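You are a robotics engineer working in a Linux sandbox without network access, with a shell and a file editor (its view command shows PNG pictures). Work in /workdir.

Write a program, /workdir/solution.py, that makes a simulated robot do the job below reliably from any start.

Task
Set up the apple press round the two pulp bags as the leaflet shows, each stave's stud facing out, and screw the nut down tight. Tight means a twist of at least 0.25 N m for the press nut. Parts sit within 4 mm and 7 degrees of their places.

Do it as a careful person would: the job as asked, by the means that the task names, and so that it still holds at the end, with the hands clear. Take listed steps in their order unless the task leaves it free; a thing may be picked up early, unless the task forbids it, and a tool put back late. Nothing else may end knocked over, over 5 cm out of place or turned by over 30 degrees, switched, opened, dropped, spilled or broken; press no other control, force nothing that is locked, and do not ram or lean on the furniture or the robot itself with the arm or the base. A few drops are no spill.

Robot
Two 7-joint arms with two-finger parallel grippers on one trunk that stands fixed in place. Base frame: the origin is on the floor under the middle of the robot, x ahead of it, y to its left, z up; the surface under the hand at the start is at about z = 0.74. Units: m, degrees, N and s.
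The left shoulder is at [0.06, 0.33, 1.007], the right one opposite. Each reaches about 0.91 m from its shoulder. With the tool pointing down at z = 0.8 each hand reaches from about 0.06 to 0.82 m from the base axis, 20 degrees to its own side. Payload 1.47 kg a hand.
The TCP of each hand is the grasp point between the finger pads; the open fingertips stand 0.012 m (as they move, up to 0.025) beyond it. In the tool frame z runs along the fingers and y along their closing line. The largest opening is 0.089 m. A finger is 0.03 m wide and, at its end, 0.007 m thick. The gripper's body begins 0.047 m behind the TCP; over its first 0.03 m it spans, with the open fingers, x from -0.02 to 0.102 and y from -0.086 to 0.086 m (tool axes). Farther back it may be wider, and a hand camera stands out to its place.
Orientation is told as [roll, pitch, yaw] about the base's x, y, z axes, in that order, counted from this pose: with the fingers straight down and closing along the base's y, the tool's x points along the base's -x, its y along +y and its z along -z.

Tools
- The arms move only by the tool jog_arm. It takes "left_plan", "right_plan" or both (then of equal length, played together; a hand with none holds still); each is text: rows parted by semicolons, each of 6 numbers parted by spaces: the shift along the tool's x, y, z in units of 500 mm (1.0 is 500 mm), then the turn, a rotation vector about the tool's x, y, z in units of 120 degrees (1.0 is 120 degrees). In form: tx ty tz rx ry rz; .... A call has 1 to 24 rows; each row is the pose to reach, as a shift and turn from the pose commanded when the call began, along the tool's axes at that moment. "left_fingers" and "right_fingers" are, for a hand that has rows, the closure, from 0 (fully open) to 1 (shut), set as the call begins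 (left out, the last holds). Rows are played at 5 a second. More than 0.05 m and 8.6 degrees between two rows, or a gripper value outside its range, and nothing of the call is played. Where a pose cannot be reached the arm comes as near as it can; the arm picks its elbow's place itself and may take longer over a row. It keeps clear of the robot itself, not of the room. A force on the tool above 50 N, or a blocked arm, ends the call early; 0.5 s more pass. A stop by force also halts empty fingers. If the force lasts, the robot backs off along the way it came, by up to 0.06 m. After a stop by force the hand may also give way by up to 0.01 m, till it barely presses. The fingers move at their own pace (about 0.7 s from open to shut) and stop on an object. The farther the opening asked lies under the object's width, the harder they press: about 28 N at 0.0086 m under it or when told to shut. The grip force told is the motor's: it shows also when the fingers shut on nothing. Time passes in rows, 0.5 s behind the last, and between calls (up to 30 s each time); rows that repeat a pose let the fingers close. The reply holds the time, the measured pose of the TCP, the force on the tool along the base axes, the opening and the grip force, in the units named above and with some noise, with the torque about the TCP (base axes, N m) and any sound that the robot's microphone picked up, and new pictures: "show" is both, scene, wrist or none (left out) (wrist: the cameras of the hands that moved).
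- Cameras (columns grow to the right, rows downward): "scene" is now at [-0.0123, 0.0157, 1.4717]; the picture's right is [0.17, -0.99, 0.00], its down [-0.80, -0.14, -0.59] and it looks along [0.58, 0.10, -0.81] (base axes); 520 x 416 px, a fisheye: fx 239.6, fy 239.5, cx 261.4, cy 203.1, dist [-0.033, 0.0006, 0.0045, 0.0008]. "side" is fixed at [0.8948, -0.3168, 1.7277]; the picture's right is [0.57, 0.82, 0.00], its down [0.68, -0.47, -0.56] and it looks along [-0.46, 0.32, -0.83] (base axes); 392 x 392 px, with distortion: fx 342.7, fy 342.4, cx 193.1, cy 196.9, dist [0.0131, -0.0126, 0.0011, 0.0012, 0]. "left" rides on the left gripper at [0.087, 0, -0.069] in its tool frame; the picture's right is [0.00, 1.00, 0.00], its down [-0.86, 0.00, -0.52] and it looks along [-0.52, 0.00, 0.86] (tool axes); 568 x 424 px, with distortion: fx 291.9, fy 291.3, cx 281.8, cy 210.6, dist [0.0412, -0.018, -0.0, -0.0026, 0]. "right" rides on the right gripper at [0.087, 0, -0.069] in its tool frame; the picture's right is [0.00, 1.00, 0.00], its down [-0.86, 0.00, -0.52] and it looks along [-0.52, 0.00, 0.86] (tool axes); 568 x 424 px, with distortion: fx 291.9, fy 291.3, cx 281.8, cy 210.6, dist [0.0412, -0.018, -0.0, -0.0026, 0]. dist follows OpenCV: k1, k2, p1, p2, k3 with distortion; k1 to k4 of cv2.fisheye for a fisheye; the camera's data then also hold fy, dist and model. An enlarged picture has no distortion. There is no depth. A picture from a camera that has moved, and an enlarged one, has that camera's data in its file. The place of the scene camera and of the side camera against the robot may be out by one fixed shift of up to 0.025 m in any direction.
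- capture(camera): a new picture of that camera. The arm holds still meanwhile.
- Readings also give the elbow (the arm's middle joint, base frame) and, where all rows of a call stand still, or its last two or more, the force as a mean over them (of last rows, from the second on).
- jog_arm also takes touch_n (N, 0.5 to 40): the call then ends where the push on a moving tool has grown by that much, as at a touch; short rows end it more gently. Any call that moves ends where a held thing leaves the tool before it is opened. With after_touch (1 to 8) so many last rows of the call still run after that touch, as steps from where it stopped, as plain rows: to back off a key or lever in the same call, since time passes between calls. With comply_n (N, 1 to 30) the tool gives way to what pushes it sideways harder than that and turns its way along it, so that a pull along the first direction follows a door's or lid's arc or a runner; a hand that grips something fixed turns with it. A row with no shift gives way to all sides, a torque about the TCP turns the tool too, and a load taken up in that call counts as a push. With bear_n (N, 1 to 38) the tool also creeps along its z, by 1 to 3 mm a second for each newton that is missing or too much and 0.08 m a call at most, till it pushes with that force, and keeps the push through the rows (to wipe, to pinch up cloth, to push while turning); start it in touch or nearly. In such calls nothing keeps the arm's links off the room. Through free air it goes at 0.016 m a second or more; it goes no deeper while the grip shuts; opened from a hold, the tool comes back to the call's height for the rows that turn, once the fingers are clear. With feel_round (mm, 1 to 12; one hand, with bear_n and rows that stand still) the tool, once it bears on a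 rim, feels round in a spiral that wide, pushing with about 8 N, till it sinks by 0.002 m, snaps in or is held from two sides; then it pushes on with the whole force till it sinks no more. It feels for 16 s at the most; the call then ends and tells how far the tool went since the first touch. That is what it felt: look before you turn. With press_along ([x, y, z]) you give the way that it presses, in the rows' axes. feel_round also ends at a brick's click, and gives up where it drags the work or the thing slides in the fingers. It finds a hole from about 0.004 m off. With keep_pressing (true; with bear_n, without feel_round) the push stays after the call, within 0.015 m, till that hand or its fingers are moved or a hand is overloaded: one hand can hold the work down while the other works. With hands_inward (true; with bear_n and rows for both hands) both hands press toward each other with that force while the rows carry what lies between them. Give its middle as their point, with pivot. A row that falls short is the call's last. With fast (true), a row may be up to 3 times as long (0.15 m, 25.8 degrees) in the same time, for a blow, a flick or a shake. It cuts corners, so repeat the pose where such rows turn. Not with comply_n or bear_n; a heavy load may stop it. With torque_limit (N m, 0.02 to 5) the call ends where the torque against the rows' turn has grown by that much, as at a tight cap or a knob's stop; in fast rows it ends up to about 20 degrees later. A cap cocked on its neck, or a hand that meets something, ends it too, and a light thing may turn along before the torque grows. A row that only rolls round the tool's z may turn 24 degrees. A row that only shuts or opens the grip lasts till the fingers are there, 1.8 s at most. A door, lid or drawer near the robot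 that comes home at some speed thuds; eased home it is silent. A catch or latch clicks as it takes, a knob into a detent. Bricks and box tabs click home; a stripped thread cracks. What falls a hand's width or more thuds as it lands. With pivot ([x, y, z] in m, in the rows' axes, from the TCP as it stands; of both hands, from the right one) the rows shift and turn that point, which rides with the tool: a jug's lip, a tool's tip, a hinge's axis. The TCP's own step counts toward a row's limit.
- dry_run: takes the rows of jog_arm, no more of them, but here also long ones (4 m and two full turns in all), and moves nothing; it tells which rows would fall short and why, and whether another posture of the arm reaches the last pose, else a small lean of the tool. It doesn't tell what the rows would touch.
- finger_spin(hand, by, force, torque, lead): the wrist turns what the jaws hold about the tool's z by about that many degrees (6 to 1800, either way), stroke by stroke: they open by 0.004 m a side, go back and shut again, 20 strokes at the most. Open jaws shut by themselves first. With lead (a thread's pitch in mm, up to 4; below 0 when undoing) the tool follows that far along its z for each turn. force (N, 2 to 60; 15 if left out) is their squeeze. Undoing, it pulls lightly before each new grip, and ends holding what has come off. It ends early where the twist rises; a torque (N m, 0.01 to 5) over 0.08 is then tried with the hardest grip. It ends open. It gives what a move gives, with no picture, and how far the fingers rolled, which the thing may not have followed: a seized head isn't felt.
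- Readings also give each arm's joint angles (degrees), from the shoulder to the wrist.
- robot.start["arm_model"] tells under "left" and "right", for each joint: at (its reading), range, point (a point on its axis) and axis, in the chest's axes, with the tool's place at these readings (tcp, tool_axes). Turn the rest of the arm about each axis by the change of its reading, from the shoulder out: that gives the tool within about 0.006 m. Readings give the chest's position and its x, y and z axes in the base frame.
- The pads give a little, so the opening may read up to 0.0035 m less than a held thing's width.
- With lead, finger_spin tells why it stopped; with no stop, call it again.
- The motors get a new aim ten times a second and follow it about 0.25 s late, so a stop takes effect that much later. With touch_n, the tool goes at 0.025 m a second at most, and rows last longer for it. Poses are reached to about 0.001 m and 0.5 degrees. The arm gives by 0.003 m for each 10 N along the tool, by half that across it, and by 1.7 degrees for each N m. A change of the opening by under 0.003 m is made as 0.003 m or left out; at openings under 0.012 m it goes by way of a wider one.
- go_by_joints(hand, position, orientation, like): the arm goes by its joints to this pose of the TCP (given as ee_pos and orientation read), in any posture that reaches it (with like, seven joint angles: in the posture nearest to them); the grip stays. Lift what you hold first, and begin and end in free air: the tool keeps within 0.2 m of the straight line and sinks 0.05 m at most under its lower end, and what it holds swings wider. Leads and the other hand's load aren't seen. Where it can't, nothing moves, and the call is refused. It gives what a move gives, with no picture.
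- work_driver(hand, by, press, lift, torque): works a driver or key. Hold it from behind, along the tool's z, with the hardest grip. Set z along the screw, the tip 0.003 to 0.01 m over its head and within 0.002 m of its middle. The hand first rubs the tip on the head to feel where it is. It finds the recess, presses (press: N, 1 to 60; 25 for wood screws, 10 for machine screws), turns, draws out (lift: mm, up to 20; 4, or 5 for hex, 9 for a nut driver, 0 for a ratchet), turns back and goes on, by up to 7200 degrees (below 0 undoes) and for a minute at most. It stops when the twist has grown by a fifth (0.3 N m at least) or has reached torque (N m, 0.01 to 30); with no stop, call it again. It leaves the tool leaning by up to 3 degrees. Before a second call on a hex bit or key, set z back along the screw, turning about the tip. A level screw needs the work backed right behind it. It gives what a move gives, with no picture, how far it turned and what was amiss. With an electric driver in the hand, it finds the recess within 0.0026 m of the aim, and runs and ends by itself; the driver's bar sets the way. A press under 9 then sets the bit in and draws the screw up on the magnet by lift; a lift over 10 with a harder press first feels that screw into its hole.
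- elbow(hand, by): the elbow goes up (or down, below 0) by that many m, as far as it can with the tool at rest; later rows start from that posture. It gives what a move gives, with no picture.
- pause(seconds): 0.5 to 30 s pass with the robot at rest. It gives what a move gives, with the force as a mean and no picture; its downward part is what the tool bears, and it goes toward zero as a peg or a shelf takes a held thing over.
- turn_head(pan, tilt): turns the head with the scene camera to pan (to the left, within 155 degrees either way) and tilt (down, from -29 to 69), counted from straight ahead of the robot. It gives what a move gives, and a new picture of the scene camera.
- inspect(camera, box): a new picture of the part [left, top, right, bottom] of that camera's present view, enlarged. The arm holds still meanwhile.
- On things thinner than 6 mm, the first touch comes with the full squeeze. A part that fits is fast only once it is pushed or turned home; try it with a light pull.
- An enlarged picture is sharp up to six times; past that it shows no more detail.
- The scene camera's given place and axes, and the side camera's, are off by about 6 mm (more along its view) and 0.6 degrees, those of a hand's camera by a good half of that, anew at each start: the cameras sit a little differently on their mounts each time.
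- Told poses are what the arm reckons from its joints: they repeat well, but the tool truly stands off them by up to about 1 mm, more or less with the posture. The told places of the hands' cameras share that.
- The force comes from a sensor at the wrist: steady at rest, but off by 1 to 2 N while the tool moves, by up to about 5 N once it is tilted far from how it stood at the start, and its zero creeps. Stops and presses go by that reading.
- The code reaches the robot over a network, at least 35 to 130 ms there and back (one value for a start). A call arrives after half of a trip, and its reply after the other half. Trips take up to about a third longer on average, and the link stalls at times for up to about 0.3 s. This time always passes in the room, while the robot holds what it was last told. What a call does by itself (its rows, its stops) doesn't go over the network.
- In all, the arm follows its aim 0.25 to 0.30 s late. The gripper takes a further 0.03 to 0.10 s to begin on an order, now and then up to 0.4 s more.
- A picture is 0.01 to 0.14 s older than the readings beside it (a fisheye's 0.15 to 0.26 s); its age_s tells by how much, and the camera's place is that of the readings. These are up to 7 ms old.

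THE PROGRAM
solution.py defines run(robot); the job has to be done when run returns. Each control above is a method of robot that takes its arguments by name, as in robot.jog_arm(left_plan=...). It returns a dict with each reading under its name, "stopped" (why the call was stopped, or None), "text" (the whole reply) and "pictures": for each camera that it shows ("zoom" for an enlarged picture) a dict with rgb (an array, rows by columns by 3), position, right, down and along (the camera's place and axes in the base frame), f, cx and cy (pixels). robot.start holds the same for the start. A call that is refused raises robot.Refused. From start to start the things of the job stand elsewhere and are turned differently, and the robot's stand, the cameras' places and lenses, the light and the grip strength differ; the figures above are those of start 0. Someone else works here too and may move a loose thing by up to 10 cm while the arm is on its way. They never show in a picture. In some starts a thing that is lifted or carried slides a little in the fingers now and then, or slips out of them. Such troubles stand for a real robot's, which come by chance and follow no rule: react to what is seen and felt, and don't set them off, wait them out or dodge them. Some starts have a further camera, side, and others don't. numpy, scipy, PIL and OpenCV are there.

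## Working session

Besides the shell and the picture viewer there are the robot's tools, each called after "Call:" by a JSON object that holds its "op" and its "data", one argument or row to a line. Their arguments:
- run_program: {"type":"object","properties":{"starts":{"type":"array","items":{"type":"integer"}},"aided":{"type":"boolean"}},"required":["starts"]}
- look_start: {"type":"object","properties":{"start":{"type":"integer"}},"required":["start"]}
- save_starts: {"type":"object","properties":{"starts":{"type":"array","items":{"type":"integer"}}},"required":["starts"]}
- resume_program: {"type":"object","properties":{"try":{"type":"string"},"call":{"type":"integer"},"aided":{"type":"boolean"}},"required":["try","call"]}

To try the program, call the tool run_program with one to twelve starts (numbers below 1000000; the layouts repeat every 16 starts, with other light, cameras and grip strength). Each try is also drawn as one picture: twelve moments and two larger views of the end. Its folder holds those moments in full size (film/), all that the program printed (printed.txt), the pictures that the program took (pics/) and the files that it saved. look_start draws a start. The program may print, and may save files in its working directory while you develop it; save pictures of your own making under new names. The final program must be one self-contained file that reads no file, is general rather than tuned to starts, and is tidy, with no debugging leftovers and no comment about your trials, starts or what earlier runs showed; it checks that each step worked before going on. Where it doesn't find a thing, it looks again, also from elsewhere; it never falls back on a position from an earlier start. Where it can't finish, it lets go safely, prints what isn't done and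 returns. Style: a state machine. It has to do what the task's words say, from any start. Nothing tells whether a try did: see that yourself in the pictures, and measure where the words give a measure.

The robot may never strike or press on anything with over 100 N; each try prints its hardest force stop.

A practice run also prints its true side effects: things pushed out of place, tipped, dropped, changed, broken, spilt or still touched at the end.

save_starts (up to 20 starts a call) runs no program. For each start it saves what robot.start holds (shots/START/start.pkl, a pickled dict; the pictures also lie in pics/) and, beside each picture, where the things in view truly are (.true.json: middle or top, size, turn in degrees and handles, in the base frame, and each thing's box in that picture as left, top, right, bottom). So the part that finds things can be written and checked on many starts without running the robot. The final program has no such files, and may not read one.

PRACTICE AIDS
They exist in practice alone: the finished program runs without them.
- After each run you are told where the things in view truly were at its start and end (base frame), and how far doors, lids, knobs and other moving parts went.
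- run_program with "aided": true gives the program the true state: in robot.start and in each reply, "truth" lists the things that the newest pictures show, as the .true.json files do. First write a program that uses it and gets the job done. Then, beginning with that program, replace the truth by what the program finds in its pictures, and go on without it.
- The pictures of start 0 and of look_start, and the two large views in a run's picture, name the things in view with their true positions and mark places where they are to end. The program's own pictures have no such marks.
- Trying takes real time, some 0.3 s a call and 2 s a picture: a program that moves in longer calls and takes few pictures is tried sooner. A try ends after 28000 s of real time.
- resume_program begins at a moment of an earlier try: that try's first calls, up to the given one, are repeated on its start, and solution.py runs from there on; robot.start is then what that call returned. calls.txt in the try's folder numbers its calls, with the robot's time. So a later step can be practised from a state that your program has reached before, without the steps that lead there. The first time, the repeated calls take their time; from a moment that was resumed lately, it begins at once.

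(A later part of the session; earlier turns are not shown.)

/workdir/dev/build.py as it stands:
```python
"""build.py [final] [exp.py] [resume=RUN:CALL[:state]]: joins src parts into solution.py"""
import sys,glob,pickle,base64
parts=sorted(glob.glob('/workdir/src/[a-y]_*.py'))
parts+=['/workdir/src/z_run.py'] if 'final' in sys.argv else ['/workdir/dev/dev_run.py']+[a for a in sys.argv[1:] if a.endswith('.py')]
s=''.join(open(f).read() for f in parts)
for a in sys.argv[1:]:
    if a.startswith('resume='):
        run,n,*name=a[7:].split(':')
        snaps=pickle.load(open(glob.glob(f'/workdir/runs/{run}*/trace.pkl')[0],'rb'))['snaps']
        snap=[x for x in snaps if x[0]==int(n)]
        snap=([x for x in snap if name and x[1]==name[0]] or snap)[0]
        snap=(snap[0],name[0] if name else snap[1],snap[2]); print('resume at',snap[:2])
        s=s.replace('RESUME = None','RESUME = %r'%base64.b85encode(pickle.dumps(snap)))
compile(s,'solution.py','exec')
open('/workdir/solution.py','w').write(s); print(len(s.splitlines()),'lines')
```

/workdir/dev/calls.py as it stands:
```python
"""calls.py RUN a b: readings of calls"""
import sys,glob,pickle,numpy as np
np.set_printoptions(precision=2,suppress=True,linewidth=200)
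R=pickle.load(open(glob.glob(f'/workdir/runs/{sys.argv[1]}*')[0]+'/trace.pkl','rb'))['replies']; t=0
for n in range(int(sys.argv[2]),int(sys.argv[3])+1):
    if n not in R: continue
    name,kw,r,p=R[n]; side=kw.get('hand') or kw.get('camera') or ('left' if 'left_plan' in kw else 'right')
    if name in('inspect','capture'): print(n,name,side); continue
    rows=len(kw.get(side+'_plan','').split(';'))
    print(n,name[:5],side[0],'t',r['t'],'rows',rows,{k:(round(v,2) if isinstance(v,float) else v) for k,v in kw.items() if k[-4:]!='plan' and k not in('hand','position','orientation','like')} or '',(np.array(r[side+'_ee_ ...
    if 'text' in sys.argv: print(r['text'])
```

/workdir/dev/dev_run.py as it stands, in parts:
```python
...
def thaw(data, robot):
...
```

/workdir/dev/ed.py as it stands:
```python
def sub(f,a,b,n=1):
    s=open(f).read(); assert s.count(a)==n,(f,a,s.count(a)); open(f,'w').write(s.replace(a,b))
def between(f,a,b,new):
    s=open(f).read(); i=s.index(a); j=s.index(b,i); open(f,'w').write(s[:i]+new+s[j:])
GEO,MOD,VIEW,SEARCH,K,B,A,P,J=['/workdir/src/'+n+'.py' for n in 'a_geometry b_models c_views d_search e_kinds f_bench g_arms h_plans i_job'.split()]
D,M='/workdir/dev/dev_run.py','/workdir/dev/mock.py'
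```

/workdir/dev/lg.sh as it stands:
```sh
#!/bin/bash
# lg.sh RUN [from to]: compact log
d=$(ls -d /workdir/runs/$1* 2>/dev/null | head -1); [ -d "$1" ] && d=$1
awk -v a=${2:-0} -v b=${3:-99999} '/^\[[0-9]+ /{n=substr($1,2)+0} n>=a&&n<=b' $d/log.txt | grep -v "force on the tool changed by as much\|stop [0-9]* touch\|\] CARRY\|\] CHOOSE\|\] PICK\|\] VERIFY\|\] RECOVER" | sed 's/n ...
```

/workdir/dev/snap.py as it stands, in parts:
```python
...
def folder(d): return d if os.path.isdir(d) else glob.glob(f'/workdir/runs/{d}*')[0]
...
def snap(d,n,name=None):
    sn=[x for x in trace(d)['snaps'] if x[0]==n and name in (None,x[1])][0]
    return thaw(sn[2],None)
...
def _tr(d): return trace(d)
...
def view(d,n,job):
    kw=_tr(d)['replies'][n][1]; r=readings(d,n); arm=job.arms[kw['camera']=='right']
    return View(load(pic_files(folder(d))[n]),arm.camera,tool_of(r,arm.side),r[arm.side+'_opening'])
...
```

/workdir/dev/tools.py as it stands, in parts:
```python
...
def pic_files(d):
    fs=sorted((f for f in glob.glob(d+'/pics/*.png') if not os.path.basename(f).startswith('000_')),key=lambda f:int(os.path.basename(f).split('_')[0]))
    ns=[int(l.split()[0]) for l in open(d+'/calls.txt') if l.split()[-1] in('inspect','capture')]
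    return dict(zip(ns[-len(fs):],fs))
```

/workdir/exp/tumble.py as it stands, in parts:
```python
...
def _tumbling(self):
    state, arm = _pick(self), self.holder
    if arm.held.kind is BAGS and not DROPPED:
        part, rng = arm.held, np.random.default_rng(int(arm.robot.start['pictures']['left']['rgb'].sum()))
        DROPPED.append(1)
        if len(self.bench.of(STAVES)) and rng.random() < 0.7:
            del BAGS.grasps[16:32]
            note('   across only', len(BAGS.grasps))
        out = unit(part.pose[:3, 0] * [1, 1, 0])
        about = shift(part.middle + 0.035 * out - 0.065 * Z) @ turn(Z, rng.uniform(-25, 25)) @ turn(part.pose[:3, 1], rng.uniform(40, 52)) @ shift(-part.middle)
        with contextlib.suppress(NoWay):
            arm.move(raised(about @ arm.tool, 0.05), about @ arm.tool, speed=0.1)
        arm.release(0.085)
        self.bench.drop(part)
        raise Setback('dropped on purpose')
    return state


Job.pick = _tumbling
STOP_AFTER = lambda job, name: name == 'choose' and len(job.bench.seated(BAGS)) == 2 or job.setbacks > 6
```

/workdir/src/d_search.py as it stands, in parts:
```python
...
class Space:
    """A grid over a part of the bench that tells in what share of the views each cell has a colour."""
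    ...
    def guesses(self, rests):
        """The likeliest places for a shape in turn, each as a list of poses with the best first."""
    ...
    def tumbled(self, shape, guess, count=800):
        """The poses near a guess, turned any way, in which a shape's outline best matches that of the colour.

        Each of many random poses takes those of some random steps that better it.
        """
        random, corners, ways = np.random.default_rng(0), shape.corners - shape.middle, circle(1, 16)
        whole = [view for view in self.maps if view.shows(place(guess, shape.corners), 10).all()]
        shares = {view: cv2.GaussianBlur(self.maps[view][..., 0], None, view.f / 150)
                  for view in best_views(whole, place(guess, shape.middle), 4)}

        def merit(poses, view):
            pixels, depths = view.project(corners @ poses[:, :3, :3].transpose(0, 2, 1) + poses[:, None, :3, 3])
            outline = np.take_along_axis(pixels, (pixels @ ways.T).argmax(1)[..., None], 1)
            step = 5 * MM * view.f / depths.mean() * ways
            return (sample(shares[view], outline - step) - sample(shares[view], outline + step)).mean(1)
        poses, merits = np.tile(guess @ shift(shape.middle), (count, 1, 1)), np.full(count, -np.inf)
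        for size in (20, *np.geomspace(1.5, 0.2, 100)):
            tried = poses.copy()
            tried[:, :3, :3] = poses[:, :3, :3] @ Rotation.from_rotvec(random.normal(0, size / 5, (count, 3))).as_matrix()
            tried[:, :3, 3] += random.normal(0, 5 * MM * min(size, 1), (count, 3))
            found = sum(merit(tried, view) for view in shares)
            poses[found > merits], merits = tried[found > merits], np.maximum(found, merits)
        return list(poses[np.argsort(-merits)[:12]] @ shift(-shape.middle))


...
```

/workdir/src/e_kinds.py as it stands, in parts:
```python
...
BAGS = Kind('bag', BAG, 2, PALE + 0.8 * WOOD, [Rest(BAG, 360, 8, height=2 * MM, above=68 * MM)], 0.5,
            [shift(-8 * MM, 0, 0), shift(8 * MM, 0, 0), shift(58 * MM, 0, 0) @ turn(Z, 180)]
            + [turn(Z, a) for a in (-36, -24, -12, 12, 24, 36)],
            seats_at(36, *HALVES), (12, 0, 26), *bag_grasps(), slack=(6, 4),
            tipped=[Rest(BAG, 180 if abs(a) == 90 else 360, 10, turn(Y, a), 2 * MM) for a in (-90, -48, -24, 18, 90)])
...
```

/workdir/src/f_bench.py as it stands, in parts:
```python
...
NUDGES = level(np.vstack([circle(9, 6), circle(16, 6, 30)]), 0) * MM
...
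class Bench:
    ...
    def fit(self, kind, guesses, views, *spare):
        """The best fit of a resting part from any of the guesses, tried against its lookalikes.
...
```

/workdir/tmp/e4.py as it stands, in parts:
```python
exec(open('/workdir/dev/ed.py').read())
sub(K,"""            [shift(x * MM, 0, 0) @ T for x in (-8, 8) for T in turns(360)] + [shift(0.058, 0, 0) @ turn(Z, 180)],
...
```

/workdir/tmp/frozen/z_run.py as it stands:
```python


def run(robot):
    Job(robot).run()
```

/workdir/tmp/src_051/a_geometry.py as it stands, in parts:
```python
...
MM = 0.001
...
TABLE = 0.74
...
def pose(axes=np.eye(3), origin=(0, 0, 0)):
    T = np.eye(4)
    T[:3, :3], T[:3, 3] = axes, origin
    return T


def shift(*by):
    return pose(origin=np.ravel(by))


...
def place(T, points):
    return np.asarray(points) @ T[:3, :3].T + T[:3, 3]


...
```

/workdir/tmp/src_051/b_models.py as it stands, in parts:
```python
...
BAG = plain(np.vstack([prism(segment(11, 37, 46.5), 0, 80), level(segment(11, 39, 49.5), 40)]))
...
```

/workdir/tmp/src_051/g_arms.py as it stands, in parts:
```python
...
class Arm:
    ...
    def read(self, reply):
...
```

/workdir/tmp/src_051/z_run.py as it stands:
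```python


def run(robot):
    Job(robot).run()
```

View /workdir/tmp/a.png

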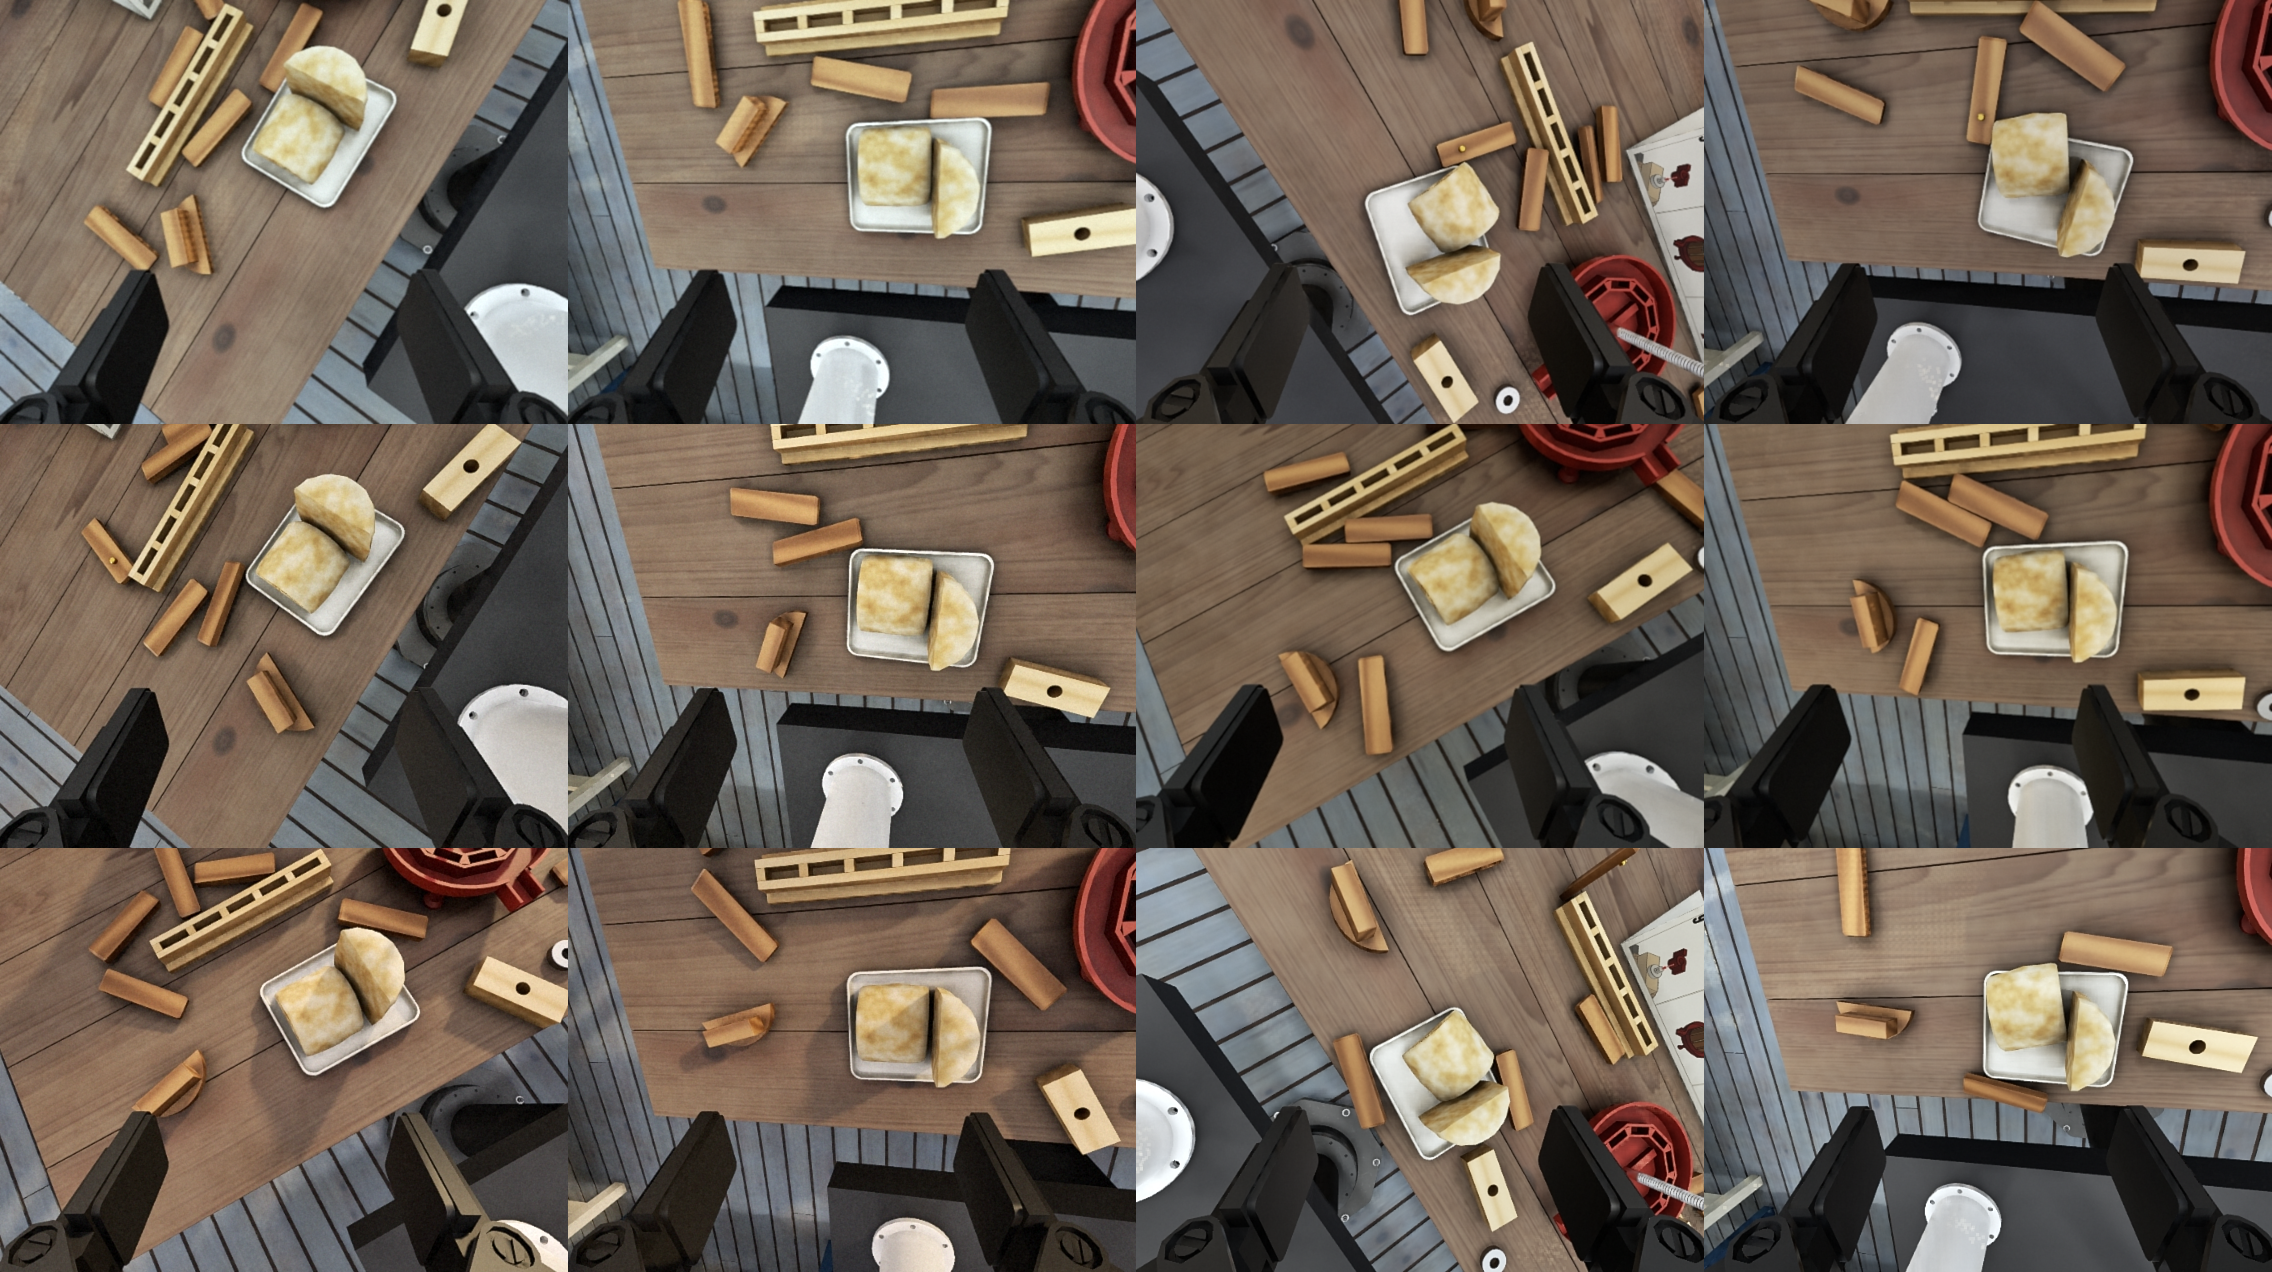

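```bash
cd /workdir; W=190 bash dev/lg.sh 056_start613 | grep -v "refit stave\|stud\|  ease\|press press" | tail -n +10 | head -60; cat > tmp/q.py <<'E'
exec(open('dev/snap.py').read())
import time
for s in range(610,616):
    d=f'056_start{s}'; T=_tr(d); fs=pic_files(folder(d))
    i=[i for i,x in enumerate(T['snaps']) if x[1]=='survey'][0]
    n0,n1=T['snaps'][i][0],T['snaps'][i+1][0]
    job=thaw(T['snaps'][i][2],None); b=job.bench
    vs=[view(d,n,job) for n in sorted(fs) if n0<n<=n1]
    spot=job.unsure_spot
    space=Space(vs,spot[:2]-.24,spot[:2]+.24,BAGS.colour,b.parts)
    for k,poses in enumerate(itertools.islice(space.guesses(BAGS.tipped),2)):
        for name,ps in (('rest',poses[:8]+[shift(by)@poses[0] for by in NUDGES[:6]]),('tumb',space.tumbled(BAG,poses[0]))):
            f=b.fit(BAGS,ps,vs)
            print(s,k,name,(place(f.pose,BAG.middle)*1000).round(),f.pose[:3,0],f.pose[:3,2],round(f.quality,2),round(f.cover,2))
E
python3 tmp/q.py
```

```text
 across only 20
[56 t=114,40] SURVEY 
 found press:1 leafl:1 rack:2 bag:2 tray:1 bridg:1 hoop:1 washe:1 nut:1 half :2 stave:10 
[63 t=123,55] LOOK Pick l bag at [370 293 783] tip [30 33 78] z [-0.37 -0.01 -0.93] o0.05 way 2
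 refit bag True q 0.62 c 0.92 n 98.0 [0.2 1.6 0.1 -0. 0.1 -0.1]
 ease [0.1 -0.2 -0.4 -0.1 0.1 0. ] [1.4 0.1 1. ]
 grip 36.8 [1.7 0. 1. ] [0.3 -0.1 -0.5]
[69 t=148,56] LINE_UP Placing l bag at [372 292 903] tip [518 71 855] z [-0.37 -0. -0.93] o0.048 seat 1
 load bag q 0.633 n 79.0 [0.1 -1.8 0.5 0.2 0.6 -0.2]
[73 t=155,56] SEAT 
 feel True [-2.8 -0.1 -7.3 -0.3 -0.4 -0. ] [1.5 0.2 -1.1 -0.01 0.12 0. ]
 seated bag True q 0.619 n 86.0 [0.6 1.2 -0.9 -0.8 0.6 -0.5]
[78 t=163,57] LOOK Pick l bag at [392 359 761] tip [14 0 32] z [0.12 -0.01 -0.99] o0.089 way 2
 refit bag False q 0.313 c 0.842 n 89.0 [57.8 3.7 0.5 -0.3 2.8 179.9]
 SETBACK the bag is not where it was
[82 t=168,57] SURVEY 
 refit bag False q 0.475 c 0.863 n 296.0 [0.8 3. 0.1 0.1 0.2 0.2]
 found press:1 leafl:1 rack:2 bag:2 tray:1 bridg:1 hoop:1 washe:1 nut:1 half :2 stave:10 
[89 t=177,76] LOOK Pick l stave at [475 460 747] tip [-22 0 22] z [0.06 0.06 -1. ] o0.039 way 2
 ease [-0.1 0.3 -0.5 -0.2 0.1 -0.4] [-0.3 0.3 -0.4]
 grip 30.0 [-0.4 0.2 -0.3] [0. -0.2 -0.8]
[96 t=208,77] SET_DOWN 
 feel True [-1.1 0.2 -34.1 -0.1 -0. -0. ] [-0.6 0. 0.8 -0.03 0.02 0.01]
[101 t=217,77] SURVEY 
 refit bag False q 0.604 c 0.974 n 238.0 [0.9 -0.1 -0. -0. -0.5 0.3]
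 found press:1 leafl:1 rack:2 bag:2 tray:1 bridg:1 hoop:1 washe:1 nut:1 half :2 stave:10 
[108 t=225,86] LOOK Pick l stave at [445 498 747] tip [-18 0 -4] z [0.07 0.06 -1. ] o0.039 way 2
 ease [0.2 0. -0.1 0.1 0.2 0.1] [0.1 0.8 -0.5]
 grip 30.0 [-0.1 0.6 -0.5] [0.3 -0.4 -0.8]
[115 t=245,86] SET_DOWN 
 feel True [-0. 0.2 -32.8 -0.2 0. -0.1] [0.2 0.4 -0.3 -0.04 0.05 0.02]
[119 t=253,86] SURVEY 
 refit bag False q 0.619 c 0.972 n 287.0 [2.5 -0.9 -2. -0.6 -0.5 13. ]
 found press:1 leafl:1 rack:2 bag:2 tray:1 bridg:1 hoop:1 washe:1 nut:1 half :2 stave:10 
[126 t=261,94] LOOK Pick l stave at [445 500 747] tip [-18 0 -4] z [-0. 0.09 -1. ] o0.039 way 2
 ease [-0.3 -0.2 -0.4 -0.2 -0.2 0.2] [0. 0.6 -0.1]
 grip 30.0 [-0.2 0.6 -0.1] [0.4 -0.4 -0.6]
[133 t=281,94] SET_DOWN 
 feel True [-0.4 -0.2 -30. -0. 0.3 -0.1] [0.1 0.4 0.3 -0.05 0.09 0.01]
[137 t=289,95] SURVEY 
 found press:1 leafl:1 rack:2 bag:2 tray:1 bridg:1 hoop:1 washe:1 nut:1 half :2 stave:10 
[144 t=299,98] LOOK Pick l stave at [445 499 747] tip [-18 0 -4] z [0.04 0.06 -1. ] o0.039 way 2
 ease [0.7 0.4 0.9 0. -0.1 0. ] [0. 0.6 -0.4]
 grip 30.0 [-0.1 0.5 -0.3] [0.5 -0.4 -0.8]
[151 t=314,99] SET_DOWN 
 feel True [-0.4 -1.2 -28.1 -0.1 0.3 -0. ] [-0.2 1.1 -0.1 -0.11 0. 0. ]
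[155 t=322,99] SURVEY 
 found press:1 leafl:1 rack:2 bag:2 tray:1 bridg:1 hoop:1 washe:1 nut:1 half :2 stave:10 
[162 t=331,102] LOOK Pick l stave at [445 500 747] tip [-18 0 -4] z [0. 0.1 -1. ] o0.039 way 2
 ease [0.6 -0.5 -0.4 -0.1 -0.4 0. ] [0. 0.7 -0.2]
 grip 30.0 [-0.1 0.7 -0.2] [0.2 -0.1 -0.8]
[169 t=346,102] SET_DOWN 
 feel True [0. -0.1 -30.5 0.1 -0.1 0.2] [0. 0.8 -0.6 -0.11 0.02 0. ]
[173 t=355,103] SURVEY 
 refit bag False q 0.594 c 0.961 n 262.0 [2.6 -0.5 -1.1 -0.5 -1. 0.5]
 found press:1 leafl:1 rack:2 bag:2 tray:1 bridg:1 hoop:1 washe:1 nut:1 half :2 stave:10 
[180 t=363,111] LOOK Pick l stave at [445 500 747] tip [-18 0 -4] z [0.08 0.05 -1. ] o0.039 way 2
 ease [-0.8 -0.6 0.1 0.1 -0. -0.4] [-0.3 0.5 -0.6]
 grip 30.4 [-0.1 0.7 -0.7] [0.3 -0.4 -0.5]
[187 t=383,112] SET_DOWN 
610 0 rest [380. 257. 762.] [-0.07  0.01  1.  ] [ 0.01 -1.    0.01] 0.68 0.95
610 0 tumb [379. 251. 735.] [-0.53 -0.84  0.07] [ 0.8  -0.47  0.38] 0.19 1.0
610 1 rest [380. 257. 763.] [-0.06 -0.    1.  ] [-0.01  1.    0.  ] 0.68 0.95
610 1 tumb [382. 263. 759.] [-0.55  0.83 -0.12] [-0.8  -0.48  0.37] 0.24 0.95
611 0 rest [377. 157. 777.] [-0.65  0.01  0.76] [0.76 0.02 0.65] 0.24 0.87
611 0 tumb [371. 143. 759.] [-0.62 -0.62  0.48] [0.57 0.07 0.82] 0.24 0.99
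611 1 rest [374. 153. 764.] [-0.13 -0.07 -0.99] [ 0.08 -0.99  0.06] 0.38 0.89
611 1 tumb [392. 144. 743.] [ 0.54 -0.75  0.39] [-0.84 -0.47  0.25] 0.19 0.99
612 0 rest [348. 285. 773.] [-0.25  0.02 -0.97] [ 0.11  0.99 -0.01] 0.46 0.83
612 0 tumb [365. 280. 764.] [ 0.06 -0.01  1.  ] [0.1  1.   0.01] 0.68 0.97
612 1 rest [365. 280. 764.] [ 0.06 -0.01  1.  ] [-0.1  -1.   -0.01] 0.68 0.97
612 1 tumb [370. 273. 740.] [ 0.52 -0.84  0.16] [ 0.85  0.49 -0.19] 0.2 0.99
613 0 rest [392. 359. 761.] [ 0.12 -0.01 -0.99] [ 0.09 -1.    0.02] 0.51 0.84
613 0 tumb [387. 354. 738.] [ 0.54 -0.77  0.33] [-0.84 -0.51  0.2 ] 0.19 0.98
613 1 rest [366. 360. 768.] [-0.24 -0.05 -0.97] [-0.01 -1.    0.06] 0.43 0.84
613 1 tumb [387. 360. 736.] [ 0.66 -0.76  0.  ] [-0.75 -0.65  0.08] 0.19 0.98
614 0 rest [423. 362. 765.] [ 0.   -0.03  1.  ] [-0.03 -1.   -0.03] 0.71 0.96
614 0 tumb [429. 353. 735.] [ 0.55 -0.82  0.15] [ 0.82  0.51 -0.25] 0.21 0.98
614 1 rest [411. 361. 762.] [-0.23 -0.02 -0.97] [-0.02 -1.    0.03] 0.53 0.86
614 1 tumb [423. 362. 764.] [ 0.   -0.01  1.  ] [0.03 1.   0.01] 0.71 0.96
615 0 rest [397. 234. 765.] [ 0.09 -0.07  0.99] [-0.1  -0.99 -0.06] 0.34 0.88
615 0 tumb [404. 224. 741.] [ 0.72 -0.69  0.12] [-0.7  -0.7   0.17] 0.21 0.99
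```

```bash
cd /workdir; cat > tmp/e.py <<'E'
exec(open('dev/ed.py').read())
sub(SEARCH,'''            tried = poses.copy()
            tried[:, :3, :3] = poses[:, :3, :3] @ Rotation.from_rotvec(random.normal(0, size / 5, (count, 3))).as_matrix()
            tried[:, :3, 3] += random.normal(0, 5 * MM * min(size, 1), (count, 3))
''','''            tried, spins = poses.copy(), Rotation.from_rotvec(random.normal(0, size / 5, (count, 3)))
            tried[:, :3, :3] = poses[:, :3, :3] @ spins.as_matrix()
            tried[:, :3, 3] += random.normal(0, 5 * MM * min(size, 1), (count, 3))
            tried[:, 2, 3] = np.maximum(tried[:, 2, 3], TABLE - (tried[:, 2, :3] @ corners.T).min(1))
''')
E
python3 tmp/e.py; python3 dev/build.py; cat > tmp/q.py <<'E'
exec(open('dev/snap.py').read())
import time
for d in [f'056_start{s}' for s in range(610,616)]+['054_start600']:
    T=_tr(d); fs=pic_files(folder(d))
    i=[i for i,x in enumerate(T['snaps']) if x[1]=='survey'][d<'055']
    n0,n1=T['snaps'][i][0],T['snaps'][i+1][0]
    job=thaw(T['snaps'][i][2],None); b=job.bench
    vs=[view(d,n,job) for n in sorted(fs) if n0<n<=n1]
    spot=job.unsure_spot
    space=Space(vs,spot[:2]-.24,spot[:2]+.24,BAGS.colour,b.parts)
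    for k,poses in enumerate(itertools.islice(space.guesses(BAGS.tipped),3)):
        ps=space.tumbled(BAG,poses[0])
        f=b.fit(BAGS,ps,vs)
        print(d,k,(place(f.pose,BAG.middle)*1000).round(),f.pose[:3,0],f.pose[:3,2],round(f.quality,2),round(f.cover,2),[int(T[2,0]*10) for T in ps])
E
python3 tmp/q.py
```

```text
2712 lines
056_start610 0 [380. 260. 770.] [-0.66 -0.05 -0.75] [ 0.02  1.   -0.08] 0.48 0.95 [-5, -7, -6, -6, -5, -7, -5, -2, -5, -2, -5, -7]
056_start610 1 [380. 257. 762.] [-0.07  0.01  1.  ] [ 0.01 -1.    0.01] 0.68 0.95 [9, -5, -5, 9, 9, 9, -5, -6, -1, -5, -2, -5]
056_start611 0 [383. 155. 770.] [-0.08  0.02  1.  ] [ 0.08 -1.    0.03] 0.74 0.96 [9, 9, 9, -7, -7, -6, -5, 9, 9, -5, -5, -5]
056_start611 1 [383. 155. 770.] [-0.08  0.03  1.  ] [-0.08  1.   -0.03] 0.74 0.96 [9, 9, 9, 9, 9, 9, 9, 9, 9, -6, 9, -6]
056_start612 0 [365. 280. 764.] [ 0.03 -0.02  1.  ] [0.1  1.   0.02] 0.69 0.97 [9, 9, 9, -3, -6, -6, -5, -6, -7, -7, -7, -5]
056_start612 1 [365. 280. 764.] [ 0.06 -0.02  1.  ] [-0.1  -1.   -0.01] 0.68 0.97 [9, 9, 9, -6, -6, -5, -6, -6, 9, -5, -6, -6]
056_start612 2 [364. 281. 766.] [-0.   -0.05  1.  ] [-0.1  -0.99 -0.05] 0.68 0.97 [9, 9, 9, 9, -6, -6, -5, -7, -7, -7, -6, 9]
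056_start613 0 [382. 358. 764.] [0.06 0.01 1.  ] [-0.09  1.   -0.01] 0.67 0.96 [9, 9, -7, -7, -6, -7, -7, -6, 9, -6, -7, 9]
056_start613 1 [382. 358. 764.] [0.06 0.01 1.  ] [-0.09  1.   -0.01] 0.67 0.96 [9, -7, -6, -6, -7, -6, -6, -6, -6, -6, -6, -2]
056_start614 0 [423. 362. 765.] [ 0.01 -0.03  1.  ] [-0.03 -1.   -0.03] 0.7 0.96 [9, 9, 9, -5, 9, -5, -7, -5, 9, -6, 9, -5]
056_start614 1 [423. 362. 764.] [ 0.01 -0.01  1.  ] [0.03 1.   0.01] 0.71 0.96 [9, 9, 9, -4, -4, -4, 5, 5, 5, 5, -5, 5]
056_start614 2 [423. 362. 765.] [ 0.   -0.02  1.  ] [-0.03 -1.   -0.02] 0.71 0.96 [-5, -5, 9, -6, -5, -6, -6, -5, -6, -6, 9, -5]
056_start615 0 [396. 228. 774.] [-0.63 -0.21 -0.75] [-0.16  0.98 -0.14] 0.49 0.93 [-6, -6, -6, -6, -6, -5, -6, -5, -5, 9, -5, -6]
054_start600 0 [456.  73. 767.] [-0.26  0.15 -0.95] [ 0.38 -0.89 -0.24] 0.8 0.97 [-9, -9, -9, -9, -9, -8, -9, -9, 8, -9, 8, -8]
054_start600 1 [456.  73. 767.] [-0.26  0.15 -0.95] [ 0.38 -0.89 -0.24] 0.8 0.97 [-9, -9, 8, 8, 8, 8, 8, 8, 8, 8, 8, 8]
054_start600 2 [456.  73. 767.] [-0.26  0.15 -0.95] [-0.38  0.89  0.24] 0.8 0.97 [-9, -9, 8, -6, -8, 8, 8, -3, -8, 8, 8, 8]
```

```bash
cd /workdir; python3 dev/calls.py 056_start610 50 57 | cut -c1-220; sed -i 's/rng.uniform(40, 52)/rng.uniform(68, 76)/; s/part.middle + 0.035 \* out - 0.065 \* Z/part.middle + 0.045 * out - 0.085 * Z/; s/if len(self.bench.of(STAVES)) and rng.random() < 0.7:/if True:/; s/job.setbacks > 6/job.setbacks > 3/' exp/tumble.py; cat exp/tumble.py; grep -n "def paced" -A14 src/*.py
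```

```text
50 jog_a l t 100.5 rows 1 {'left_fingers': 1.0} [399.1 276.5 822.9] [ -0.1  -9.9 179.7] F [-0.2  0.3 -0.1] M [-0.03 -0.03  0.01] w 0.0372 
51 jog_a l t 103.1 rows 10  [399.2 277.3 942.8] [  0.   -9.9 179.6] F [ 0.   0.2 -2.3] M [-0.01 -0.06  0.  ] w 0.0372 
52 jog_a l t 106.3 rows 13  [397.7 341.  865.5] [ 45.6  -7.2 175.4] F [-0.3  0.6 -1.6] M [ 0.06 -0.11  0.04] w 0.0372 
53 jog_a l t 107.5 rows 1 {'left_fingers': 0.04} [397.9 340.9 865.7] [ 45.5  -7.1 175.4] F [-0.1  0.4  0.8] M [ 0.05 -0.04  0.02] w 0.0848 
54 pause r t 108.5 rows 1 {'seconds': 0.5} [ 282.7 -484.8 1077.5] [ -9.8  20.8 175.8] F [-0.3  0.3  0.1] M [-0.03 -0.05 -0.02] w 0.0888 
55 jog_a l t 110.5 rows 7  [397.8 341.5 910.3] [ 45.5  -7.2 175.4] F [-0.2  0.4  0.5] M [ 0.03 -0.04  0.02] w 0.0848 
56 jog_a l t 111.3 rows 1 {'left_fingers': 0.0} [397.8 341.5 910.4] [ 45.5  -7.1 175.4] F [-0.1  0.6  0.4] M [ 0.   -0.03  0.01] w 0.0888 
57 go_by l t 113.4 rows 1  [ 279.5  369.4 1003.5] [-12.7  35.9 114.6] F [0.7 0.7 0. ] M [-0.07  0.06 -0.08] w 0.0888 


_pick, DROPPED = Job.pick, []


def _tumbling(self):
    state, arm = _pick(self), self.holder
    if arm.held.kind is BAGS and not DROPPED:
        part, rng = arm.held, np.random.default_rng(int(arm.robot.start['pictures']['left']['rgb'].sum()))
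        DROPPED.append(1)
        if True:
            del BAGS.grasps[16:32]
            note('   across only', len(BAGS.grasps))
        out = unit(part.pose[:3, 0] * [1, 1, 0])
        about = shift(part.middle + 0.045 * out - 0.085 * Z) @ turn(Z, rng.uniform(-25, 25)) @ turn(part.pose[:3, 1], rng.uniform(68, 76)) @ shift(-part.middle)
        with contextlib.suppress(NoWay):
            arm.move(raised(about @ arm.tool, 0.05), about @ arm.tool, speed=0.1)
        arm.release(0.085)
        self.bench.drop(part)
        raise Setback('dropped on purpose')
    return state


Job.pick = _tumbling
STOP_AFTER = lambda job, name: name == 'choose' and len(job.bench.seated(BAGS)) == 2 or job.setbacks > 3
src/g_arms.py:105:def paced(poses, step=0.045, angle=8.0):
src/g_arms.py-106-    """Rows along a path that start and end gently."""
src/g_arms.py-107-    lengths = [max(d / step, a / angle) for d, a in map(apart, poses, poses[1:])]
src/g_arms.py-108-    marks = np.concatenate([[0], np.cumsum(lengths)])
src/g_arms.py-109-    rows, done, pace = [], 0.0, 0.0
src/g_arms.py-110-    while done < marks[-1] - 1e-9:
src/g_arms.py-111-        pace = min(1.0, pace + 0.4, max(0.08, 0.6 * (marks[-1] - done)))
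src/g_arms.py-112-        done = min(done + pace, marks[-1])
src/g_arms.py-113-        k = min(np.searchsorted(marks, done) - 1, len(lengths) - 1)
src/g_arms.py-114-        rows.append(poses[k] @ twist(untwist(inverse(poses[k]) @ poses[k + 1]) * (done - marks[k]) / lengths[k]))
src/g_arms.py-115-    return rows + [poses[-1]]
src/g_arms.py-116-
src/g_arms.py-117-
src/g_arms.py-118-def finely(poses, step=0.006):
src/g_arms.py-119-    return [poses[0], *joined(*[line(a, b, step, 3) for a, b in zip(poses, poses[1:])])]
```

```bash
cd /workdir; sed -i 's/rng.uniform(68, 76)/-rng.uniform(42, 50)/; s/part.middle + 0.045 \* out - 0.085 \* Z/part.middle - 0.06 * out - 0.065 * Z/; s/is BAGS and not DROPPED:/is BAGS and not DROPPED and self.bench.seated(BAGS):/' exp/tumble.py; python3 dev/build.py exp/tumble.py
```

```text
2737 lines
```

Call:
{"op": "run_program", "data": {
  "starts": [616,617,618,619]
}}

```text
start 616: the program ran to its end; ended at 180 s after 90 calls; force stops 0; side effects: none; picture: runs/057_start616/film.png
truly, at the start (base frame, m): pulp bag middle [0.42, 0.226, 0.784], turned 90.0 degrees; half plate middle [0.465, 0.405, 0.761], turned 131.0 degrees; pulp bag middle [0.42, 0.144, 0.784], turned -90.0 degrees; half plate middle [0.426, -0.529, 0.761], turned 175.0 degrees; stave middle [0.618, 0.376, 0.746], turned 67.0 degrees; stave middle [0.361, 0.373, 0.746], turned 33.0 degrees; stave middle [0.336, 0.243, 0.751], turned 17.0 degrees; stave middle [0.394, 0.082, 0.746], turned -100.0 degrees; stave middle [0.361, 0.295, 0.751], turned 45.0 degrees; stave middle [0.617, -0.447, 0.764], turned -104.0 degrees; stave middle [0.555, -0.523, 0.746], turned 8.0 degrees; stave middle [0.641, -0.207, 0.746], turned 36.0 degrees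; stave middle [0.443, -0.386, 0.748], turned 63.0 degrees; stave middle [0.724, -0.416, 0.746], turned 142.0 degrees; press hoop middle [0.401, -0.264, 0.748], turned 3.0 degrees; bridge block middle [0.345, 0.01, 0.752], turned -90.0 degrees
truly, at the end (base frame, m): pulp bag middle [0.536, -0.019, 0.816], turned 91.0 degrees; half plate middle [0.465, 0.405, 0.761], turned 131.0 degrees; pulp bag middle [0.533, -0.08, 0.816], turned -90.0 degrees; half plate middle [0.426, -0.529, 0.761], turned 175.0 degrees; stave middle [0.618, 0.376, 0.746], turned 67.0 degrees; stave middle [0.361, 0.373, 0.746], turned 33.0 degrees; stave middle [0.336, 0.243, 0.751], turned 17.0 degrees; stave middle [0.394, 0.082, 0.746], turned -100.0 degrees; stave middle [0.361, 0.295, 0.751], turned 45.0 degrees; stave middle [0.617, -0.447, 0.764], turned -104.0 degrees; stave middle [0.555, -0.523, 0.746], turned 8.0 degrees; stave middle [0.641, -0.207, 0.746], turned 36.0 degrees; stave middle [0.443, -0.386, 0.748], turned 63.0 degrees; stave middle [0.724, -0.416, 0.746], turned 142.0 degrees; press hoop middle [0.401, -0.264, 0.748], turned 3.0 degrees; bridge block middle [0.345, 0.01, 0.752], turned -90.0 degrees
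PICK: dropped on purpose

start 617: the program ran to its end; ended at 175 s after 90 calls; force stops 0; side effects: none; picture: runs/057_start617/film.png
truly, at the start (base frame, m): pulp bag middle [0.429, 0.265, 0.784], turned 94.0 degrees; half plate middle [0.448, 0.443, 0.761], turned -4.0 degrees; pulp bag middle [0.436, 0.184, 0.784], turned -86.0 degrees; half plate middle [0.392, -0.563, 0.761], turned -49.0 degrees; stave middle [0.648, 0.367, 0.746], turned 81.0 degrees; stave middle [0.668, 0.32, 0.747], turned -82.0 degrees; stave middle [0.319, 0.129, 0.746], turned 176.0 degrees; stave middle [0.382, 0.394, 0.746], turned -118.0 degrees; stave middle [0.531, 0.09, 0.746], turned -5.0 degrees; stave middle [0.308, -0.106, 0.752], turned 65.0 degrees; stave middle [0.308, -0.261, 0.752], turned -83.0 degrees; stave middle [0.657, -0.401, 0.749], turned 76.0 degrees; stave middle [0.425, -0.437, 0.746], turned -80.0 degrees; stave middle [0.553, -0.511, 0.746], turned 144.0 degrees; press hoop middle [0.429, -0.277, 0.748], turned 9.0 degrees; bridge block middle [0.34, 0.053, 0.752], turned -176.0 degrees
truly, at the end (base frame, m): pulp bag middle [0.535, -0.021, 0.816], turned 91.0 degrees; half plate middle [0.448, 0.443, 0.761], turned -4.0 degrees; pulp bag middle [0.534, -0.081, 0.816], turned -90.0 degrees; half plate middle [0.392, -0.563, 0.761], turned -49.0 degrees; stave middle [0.648, 0.367, 0.746], turned 81.0 degrees; stave middle [0.668, 0.32, 0.747], turned -82.0 degrees; stave middle [0.319, 0.129, 0.746], turned 176.0 degrees; stave middle [0.382, 0.394, 0.746], turned -118.0 degrees; stave middle [0.531, 0.09, 0.746], turned -5.0 degrees; stave middle [0.308, -0.106, 0.752], turned 65.0 degrees; stave middle [0.308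, -0.261, 0.752], turned -83.0 degrees; stave middle [0.657, -0.401, 0.749], turned 76.0 degrees; stave middle [0.425, -0.437, 0.746], turned -80.0 degrees; stave middle [0.553, -0.511, 0.746], turned 144.0 degrees; press hoop middle [0.429, -0.277, 0.748], turned 9.0 degrees; bridge block middle [0.34, 0.053, 0.752], turned -176.0 degrees
PICK: dropped on purpose

start 618: the program ran to its end; ended at 197 s after 95 calls; force stops 0; side effects: none; picture: runs/057_start618/film.png
truly, at the start (base frame, m): pulp bag middle [0.37, 0.376, 0.784], turned 90.0 degrees; half plate middle [0.373, 0.615, 0.761], turned 113.0 degrees; pulp bag middle [0.37, 0.294, 0.784], turned -90.0 degrees; half plate middle [0.437, -0.329, 0.761], turned -86.0 degrees; stave middle [0.439, 0.239, 0.746], turned -81.0 degrees; stave middle [0.485, 0.469, 0.747], turned 145.0 degrees; stave middle [0.402, 0.541, 0.746], turned -4.0 degrees; stave middle [0.291, 0.483, 0.746], turned -8.0 degrees; stave middle [0.609, 0.241, 0.746], turned 16.0 degrees; stave middle [0.317, -0.03, 0.746], turned 21.0 degrees; stave middle [0.415, -0.405, 0.746], turned 118.0 degrees; stave middle [0.636, -0.287, 0.746], turned 26.0 degrees; stave middle [0.492, -0.385, 0.746], turned -30.0 degrees; stave middle [0.585, -0.152, 0.746], turned -2.0 degrees; press hoop middle [0.382, -0.164, 0.748], turned 88.0 degrees; bridge block middle [0.297, 0.165, 0.752], turned -66.0 degrees
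truly, at the end (base frame, m): pulp bag middle [0.486, 0.13, 0.816], turned 90.0 degrees; half plate middle [0.373, 0.615, 0.761], turned 113.0 degrees; pulp bag middle [0.485, 0.069, 0.816], turned -91.0 degrees; half plate middle [0.437, -0.329, 0.761], turned -86.0 degrees; stave middle [0.439, 0.239, 0.746], turned -81.0 degrees; stave middle [0.485, 0.469, 0.747], turned 145.0 degrees; stave middle [0.402, 0.541, 0.746], turned -4.0 degrees; stave middle [0.291, 0.483, 0.746], turned -8.0 degrees; stave middle [0.609, 0.241, 0.746], turned 16.0 degrees; stave middle [0.317, -0.03, 0.746], turned 21.0 degrees; stave middle [0.415, -0.405, 0.746], turned 118.0 degrees; stave middle [0.636, -0.287, 0.746], turned 26.0 degrees; stave middle [0.492, -0.385, 0.746], turned -30.0 degrees; stave middle [0.585, -0.152, 0.746], turned -2.0 degrees; press hoop middle [0.382, -0.164, 0.748], turned 88.0 degrees; bridge block middle [0.297, 0.165, 0.752], turned -66.0 degrees
PICK: dropped on purpose

start 619: the program ran to its end; ended at 287 s after 143 calls; force stops 0; side effects: press bag is still touched; picture: runs/057_start619/film.png
truly, at the start (base frame, m): pulp bag middle [0.383, 0.302, 0.784], turned 84.0 degrees; half plate middle [0.54, 0.482, 0.761], turned -5.0 degrees; pulp bag middle [0.375, 0.221, 0.784], turned -96.0 degrees; half plate middle [0.48, -0.476, 0.761], turned -174.0 degrees; stave middle [0.381, 0.448, 0.746], turned -153.0 degrees; stave middle [0.403, 0.489, 0.746], turned 21.0 degrees; stave middle [0.631, 0.402, 0.748], turned 23.0 degrees; stave middle [0.525, 0.149, 0.746], turned -24.0 degrees; stave middle [0.641, 0.285, 0.746], turned -14.0 degrees; stave middle [0.639, -0.193, 0.747], turned -13.0 degrees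; stave middle [0.655, -0.42, 0.746], turned -25.0 degrees; stave middle [0.384, -0.46, 0.746], turned 56.0 degrees; stave middle [0.389, -0.527, 0.746], turned 71.0 degrees; stave middle [0.669, -0.254, 0.746], turned 170.0 degrees; press hoop middle [0.427, -0.242, 0.748], turned 12.0 degrees; bridge block middle [0.33, 0.086, 0.752], turned -33.0 degrees
truly, at the end (base frame, m): pulp bag middle [0.535, 0.03, 0.816], turned 91.0 degrees; half plate middle [0.54, 0.482, 0.761], turned -5.0 degrees; pulp bag middle [0.405, 0.157, 0.761], turned 85.0 degrees; half plate middle [0.48, -0.476, 0.761], turned -174.0 degrees; stave middle [0.381, 0.448, 0.746], turned -153.0 degrees; stave middle [0.403, 0.489, 0.746], turned 21.0 degrees; stave middle [0.631, 0.402, 0.748], turned 23.0 degrees; stave middle [0.525, 0.149, 0.746], turned -24.0 degrees; stave middle [0.641, 0.285, 0.746], turned -14.0 degrees; stave middle [0.639, -0.193, 0.747], turned -13.0 degrees; stave middle [0.655, -0.42, 0.746], turned -25.0 degrees; stave middle [0.384, -0.46, 0.746], turned 56.0 degrees; stave middle [0.389, -0.527, 0.746], turned 71.0 degrees; stave middle [0.669, -0.254, 0.746], turned 170.0 degrees; press hoop middle [0.427, -0.242, 0.748], turned 12.0 degrees; bridge block middle [0.33, 0.086, 0.752], turned -33.0 degrees
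PICK: dropped on purpose
PICK: the fingers met something on their way to the bag
PICK: the fingers met something on their way to the bag
PICK: the fingers met something on their way to the bag
```

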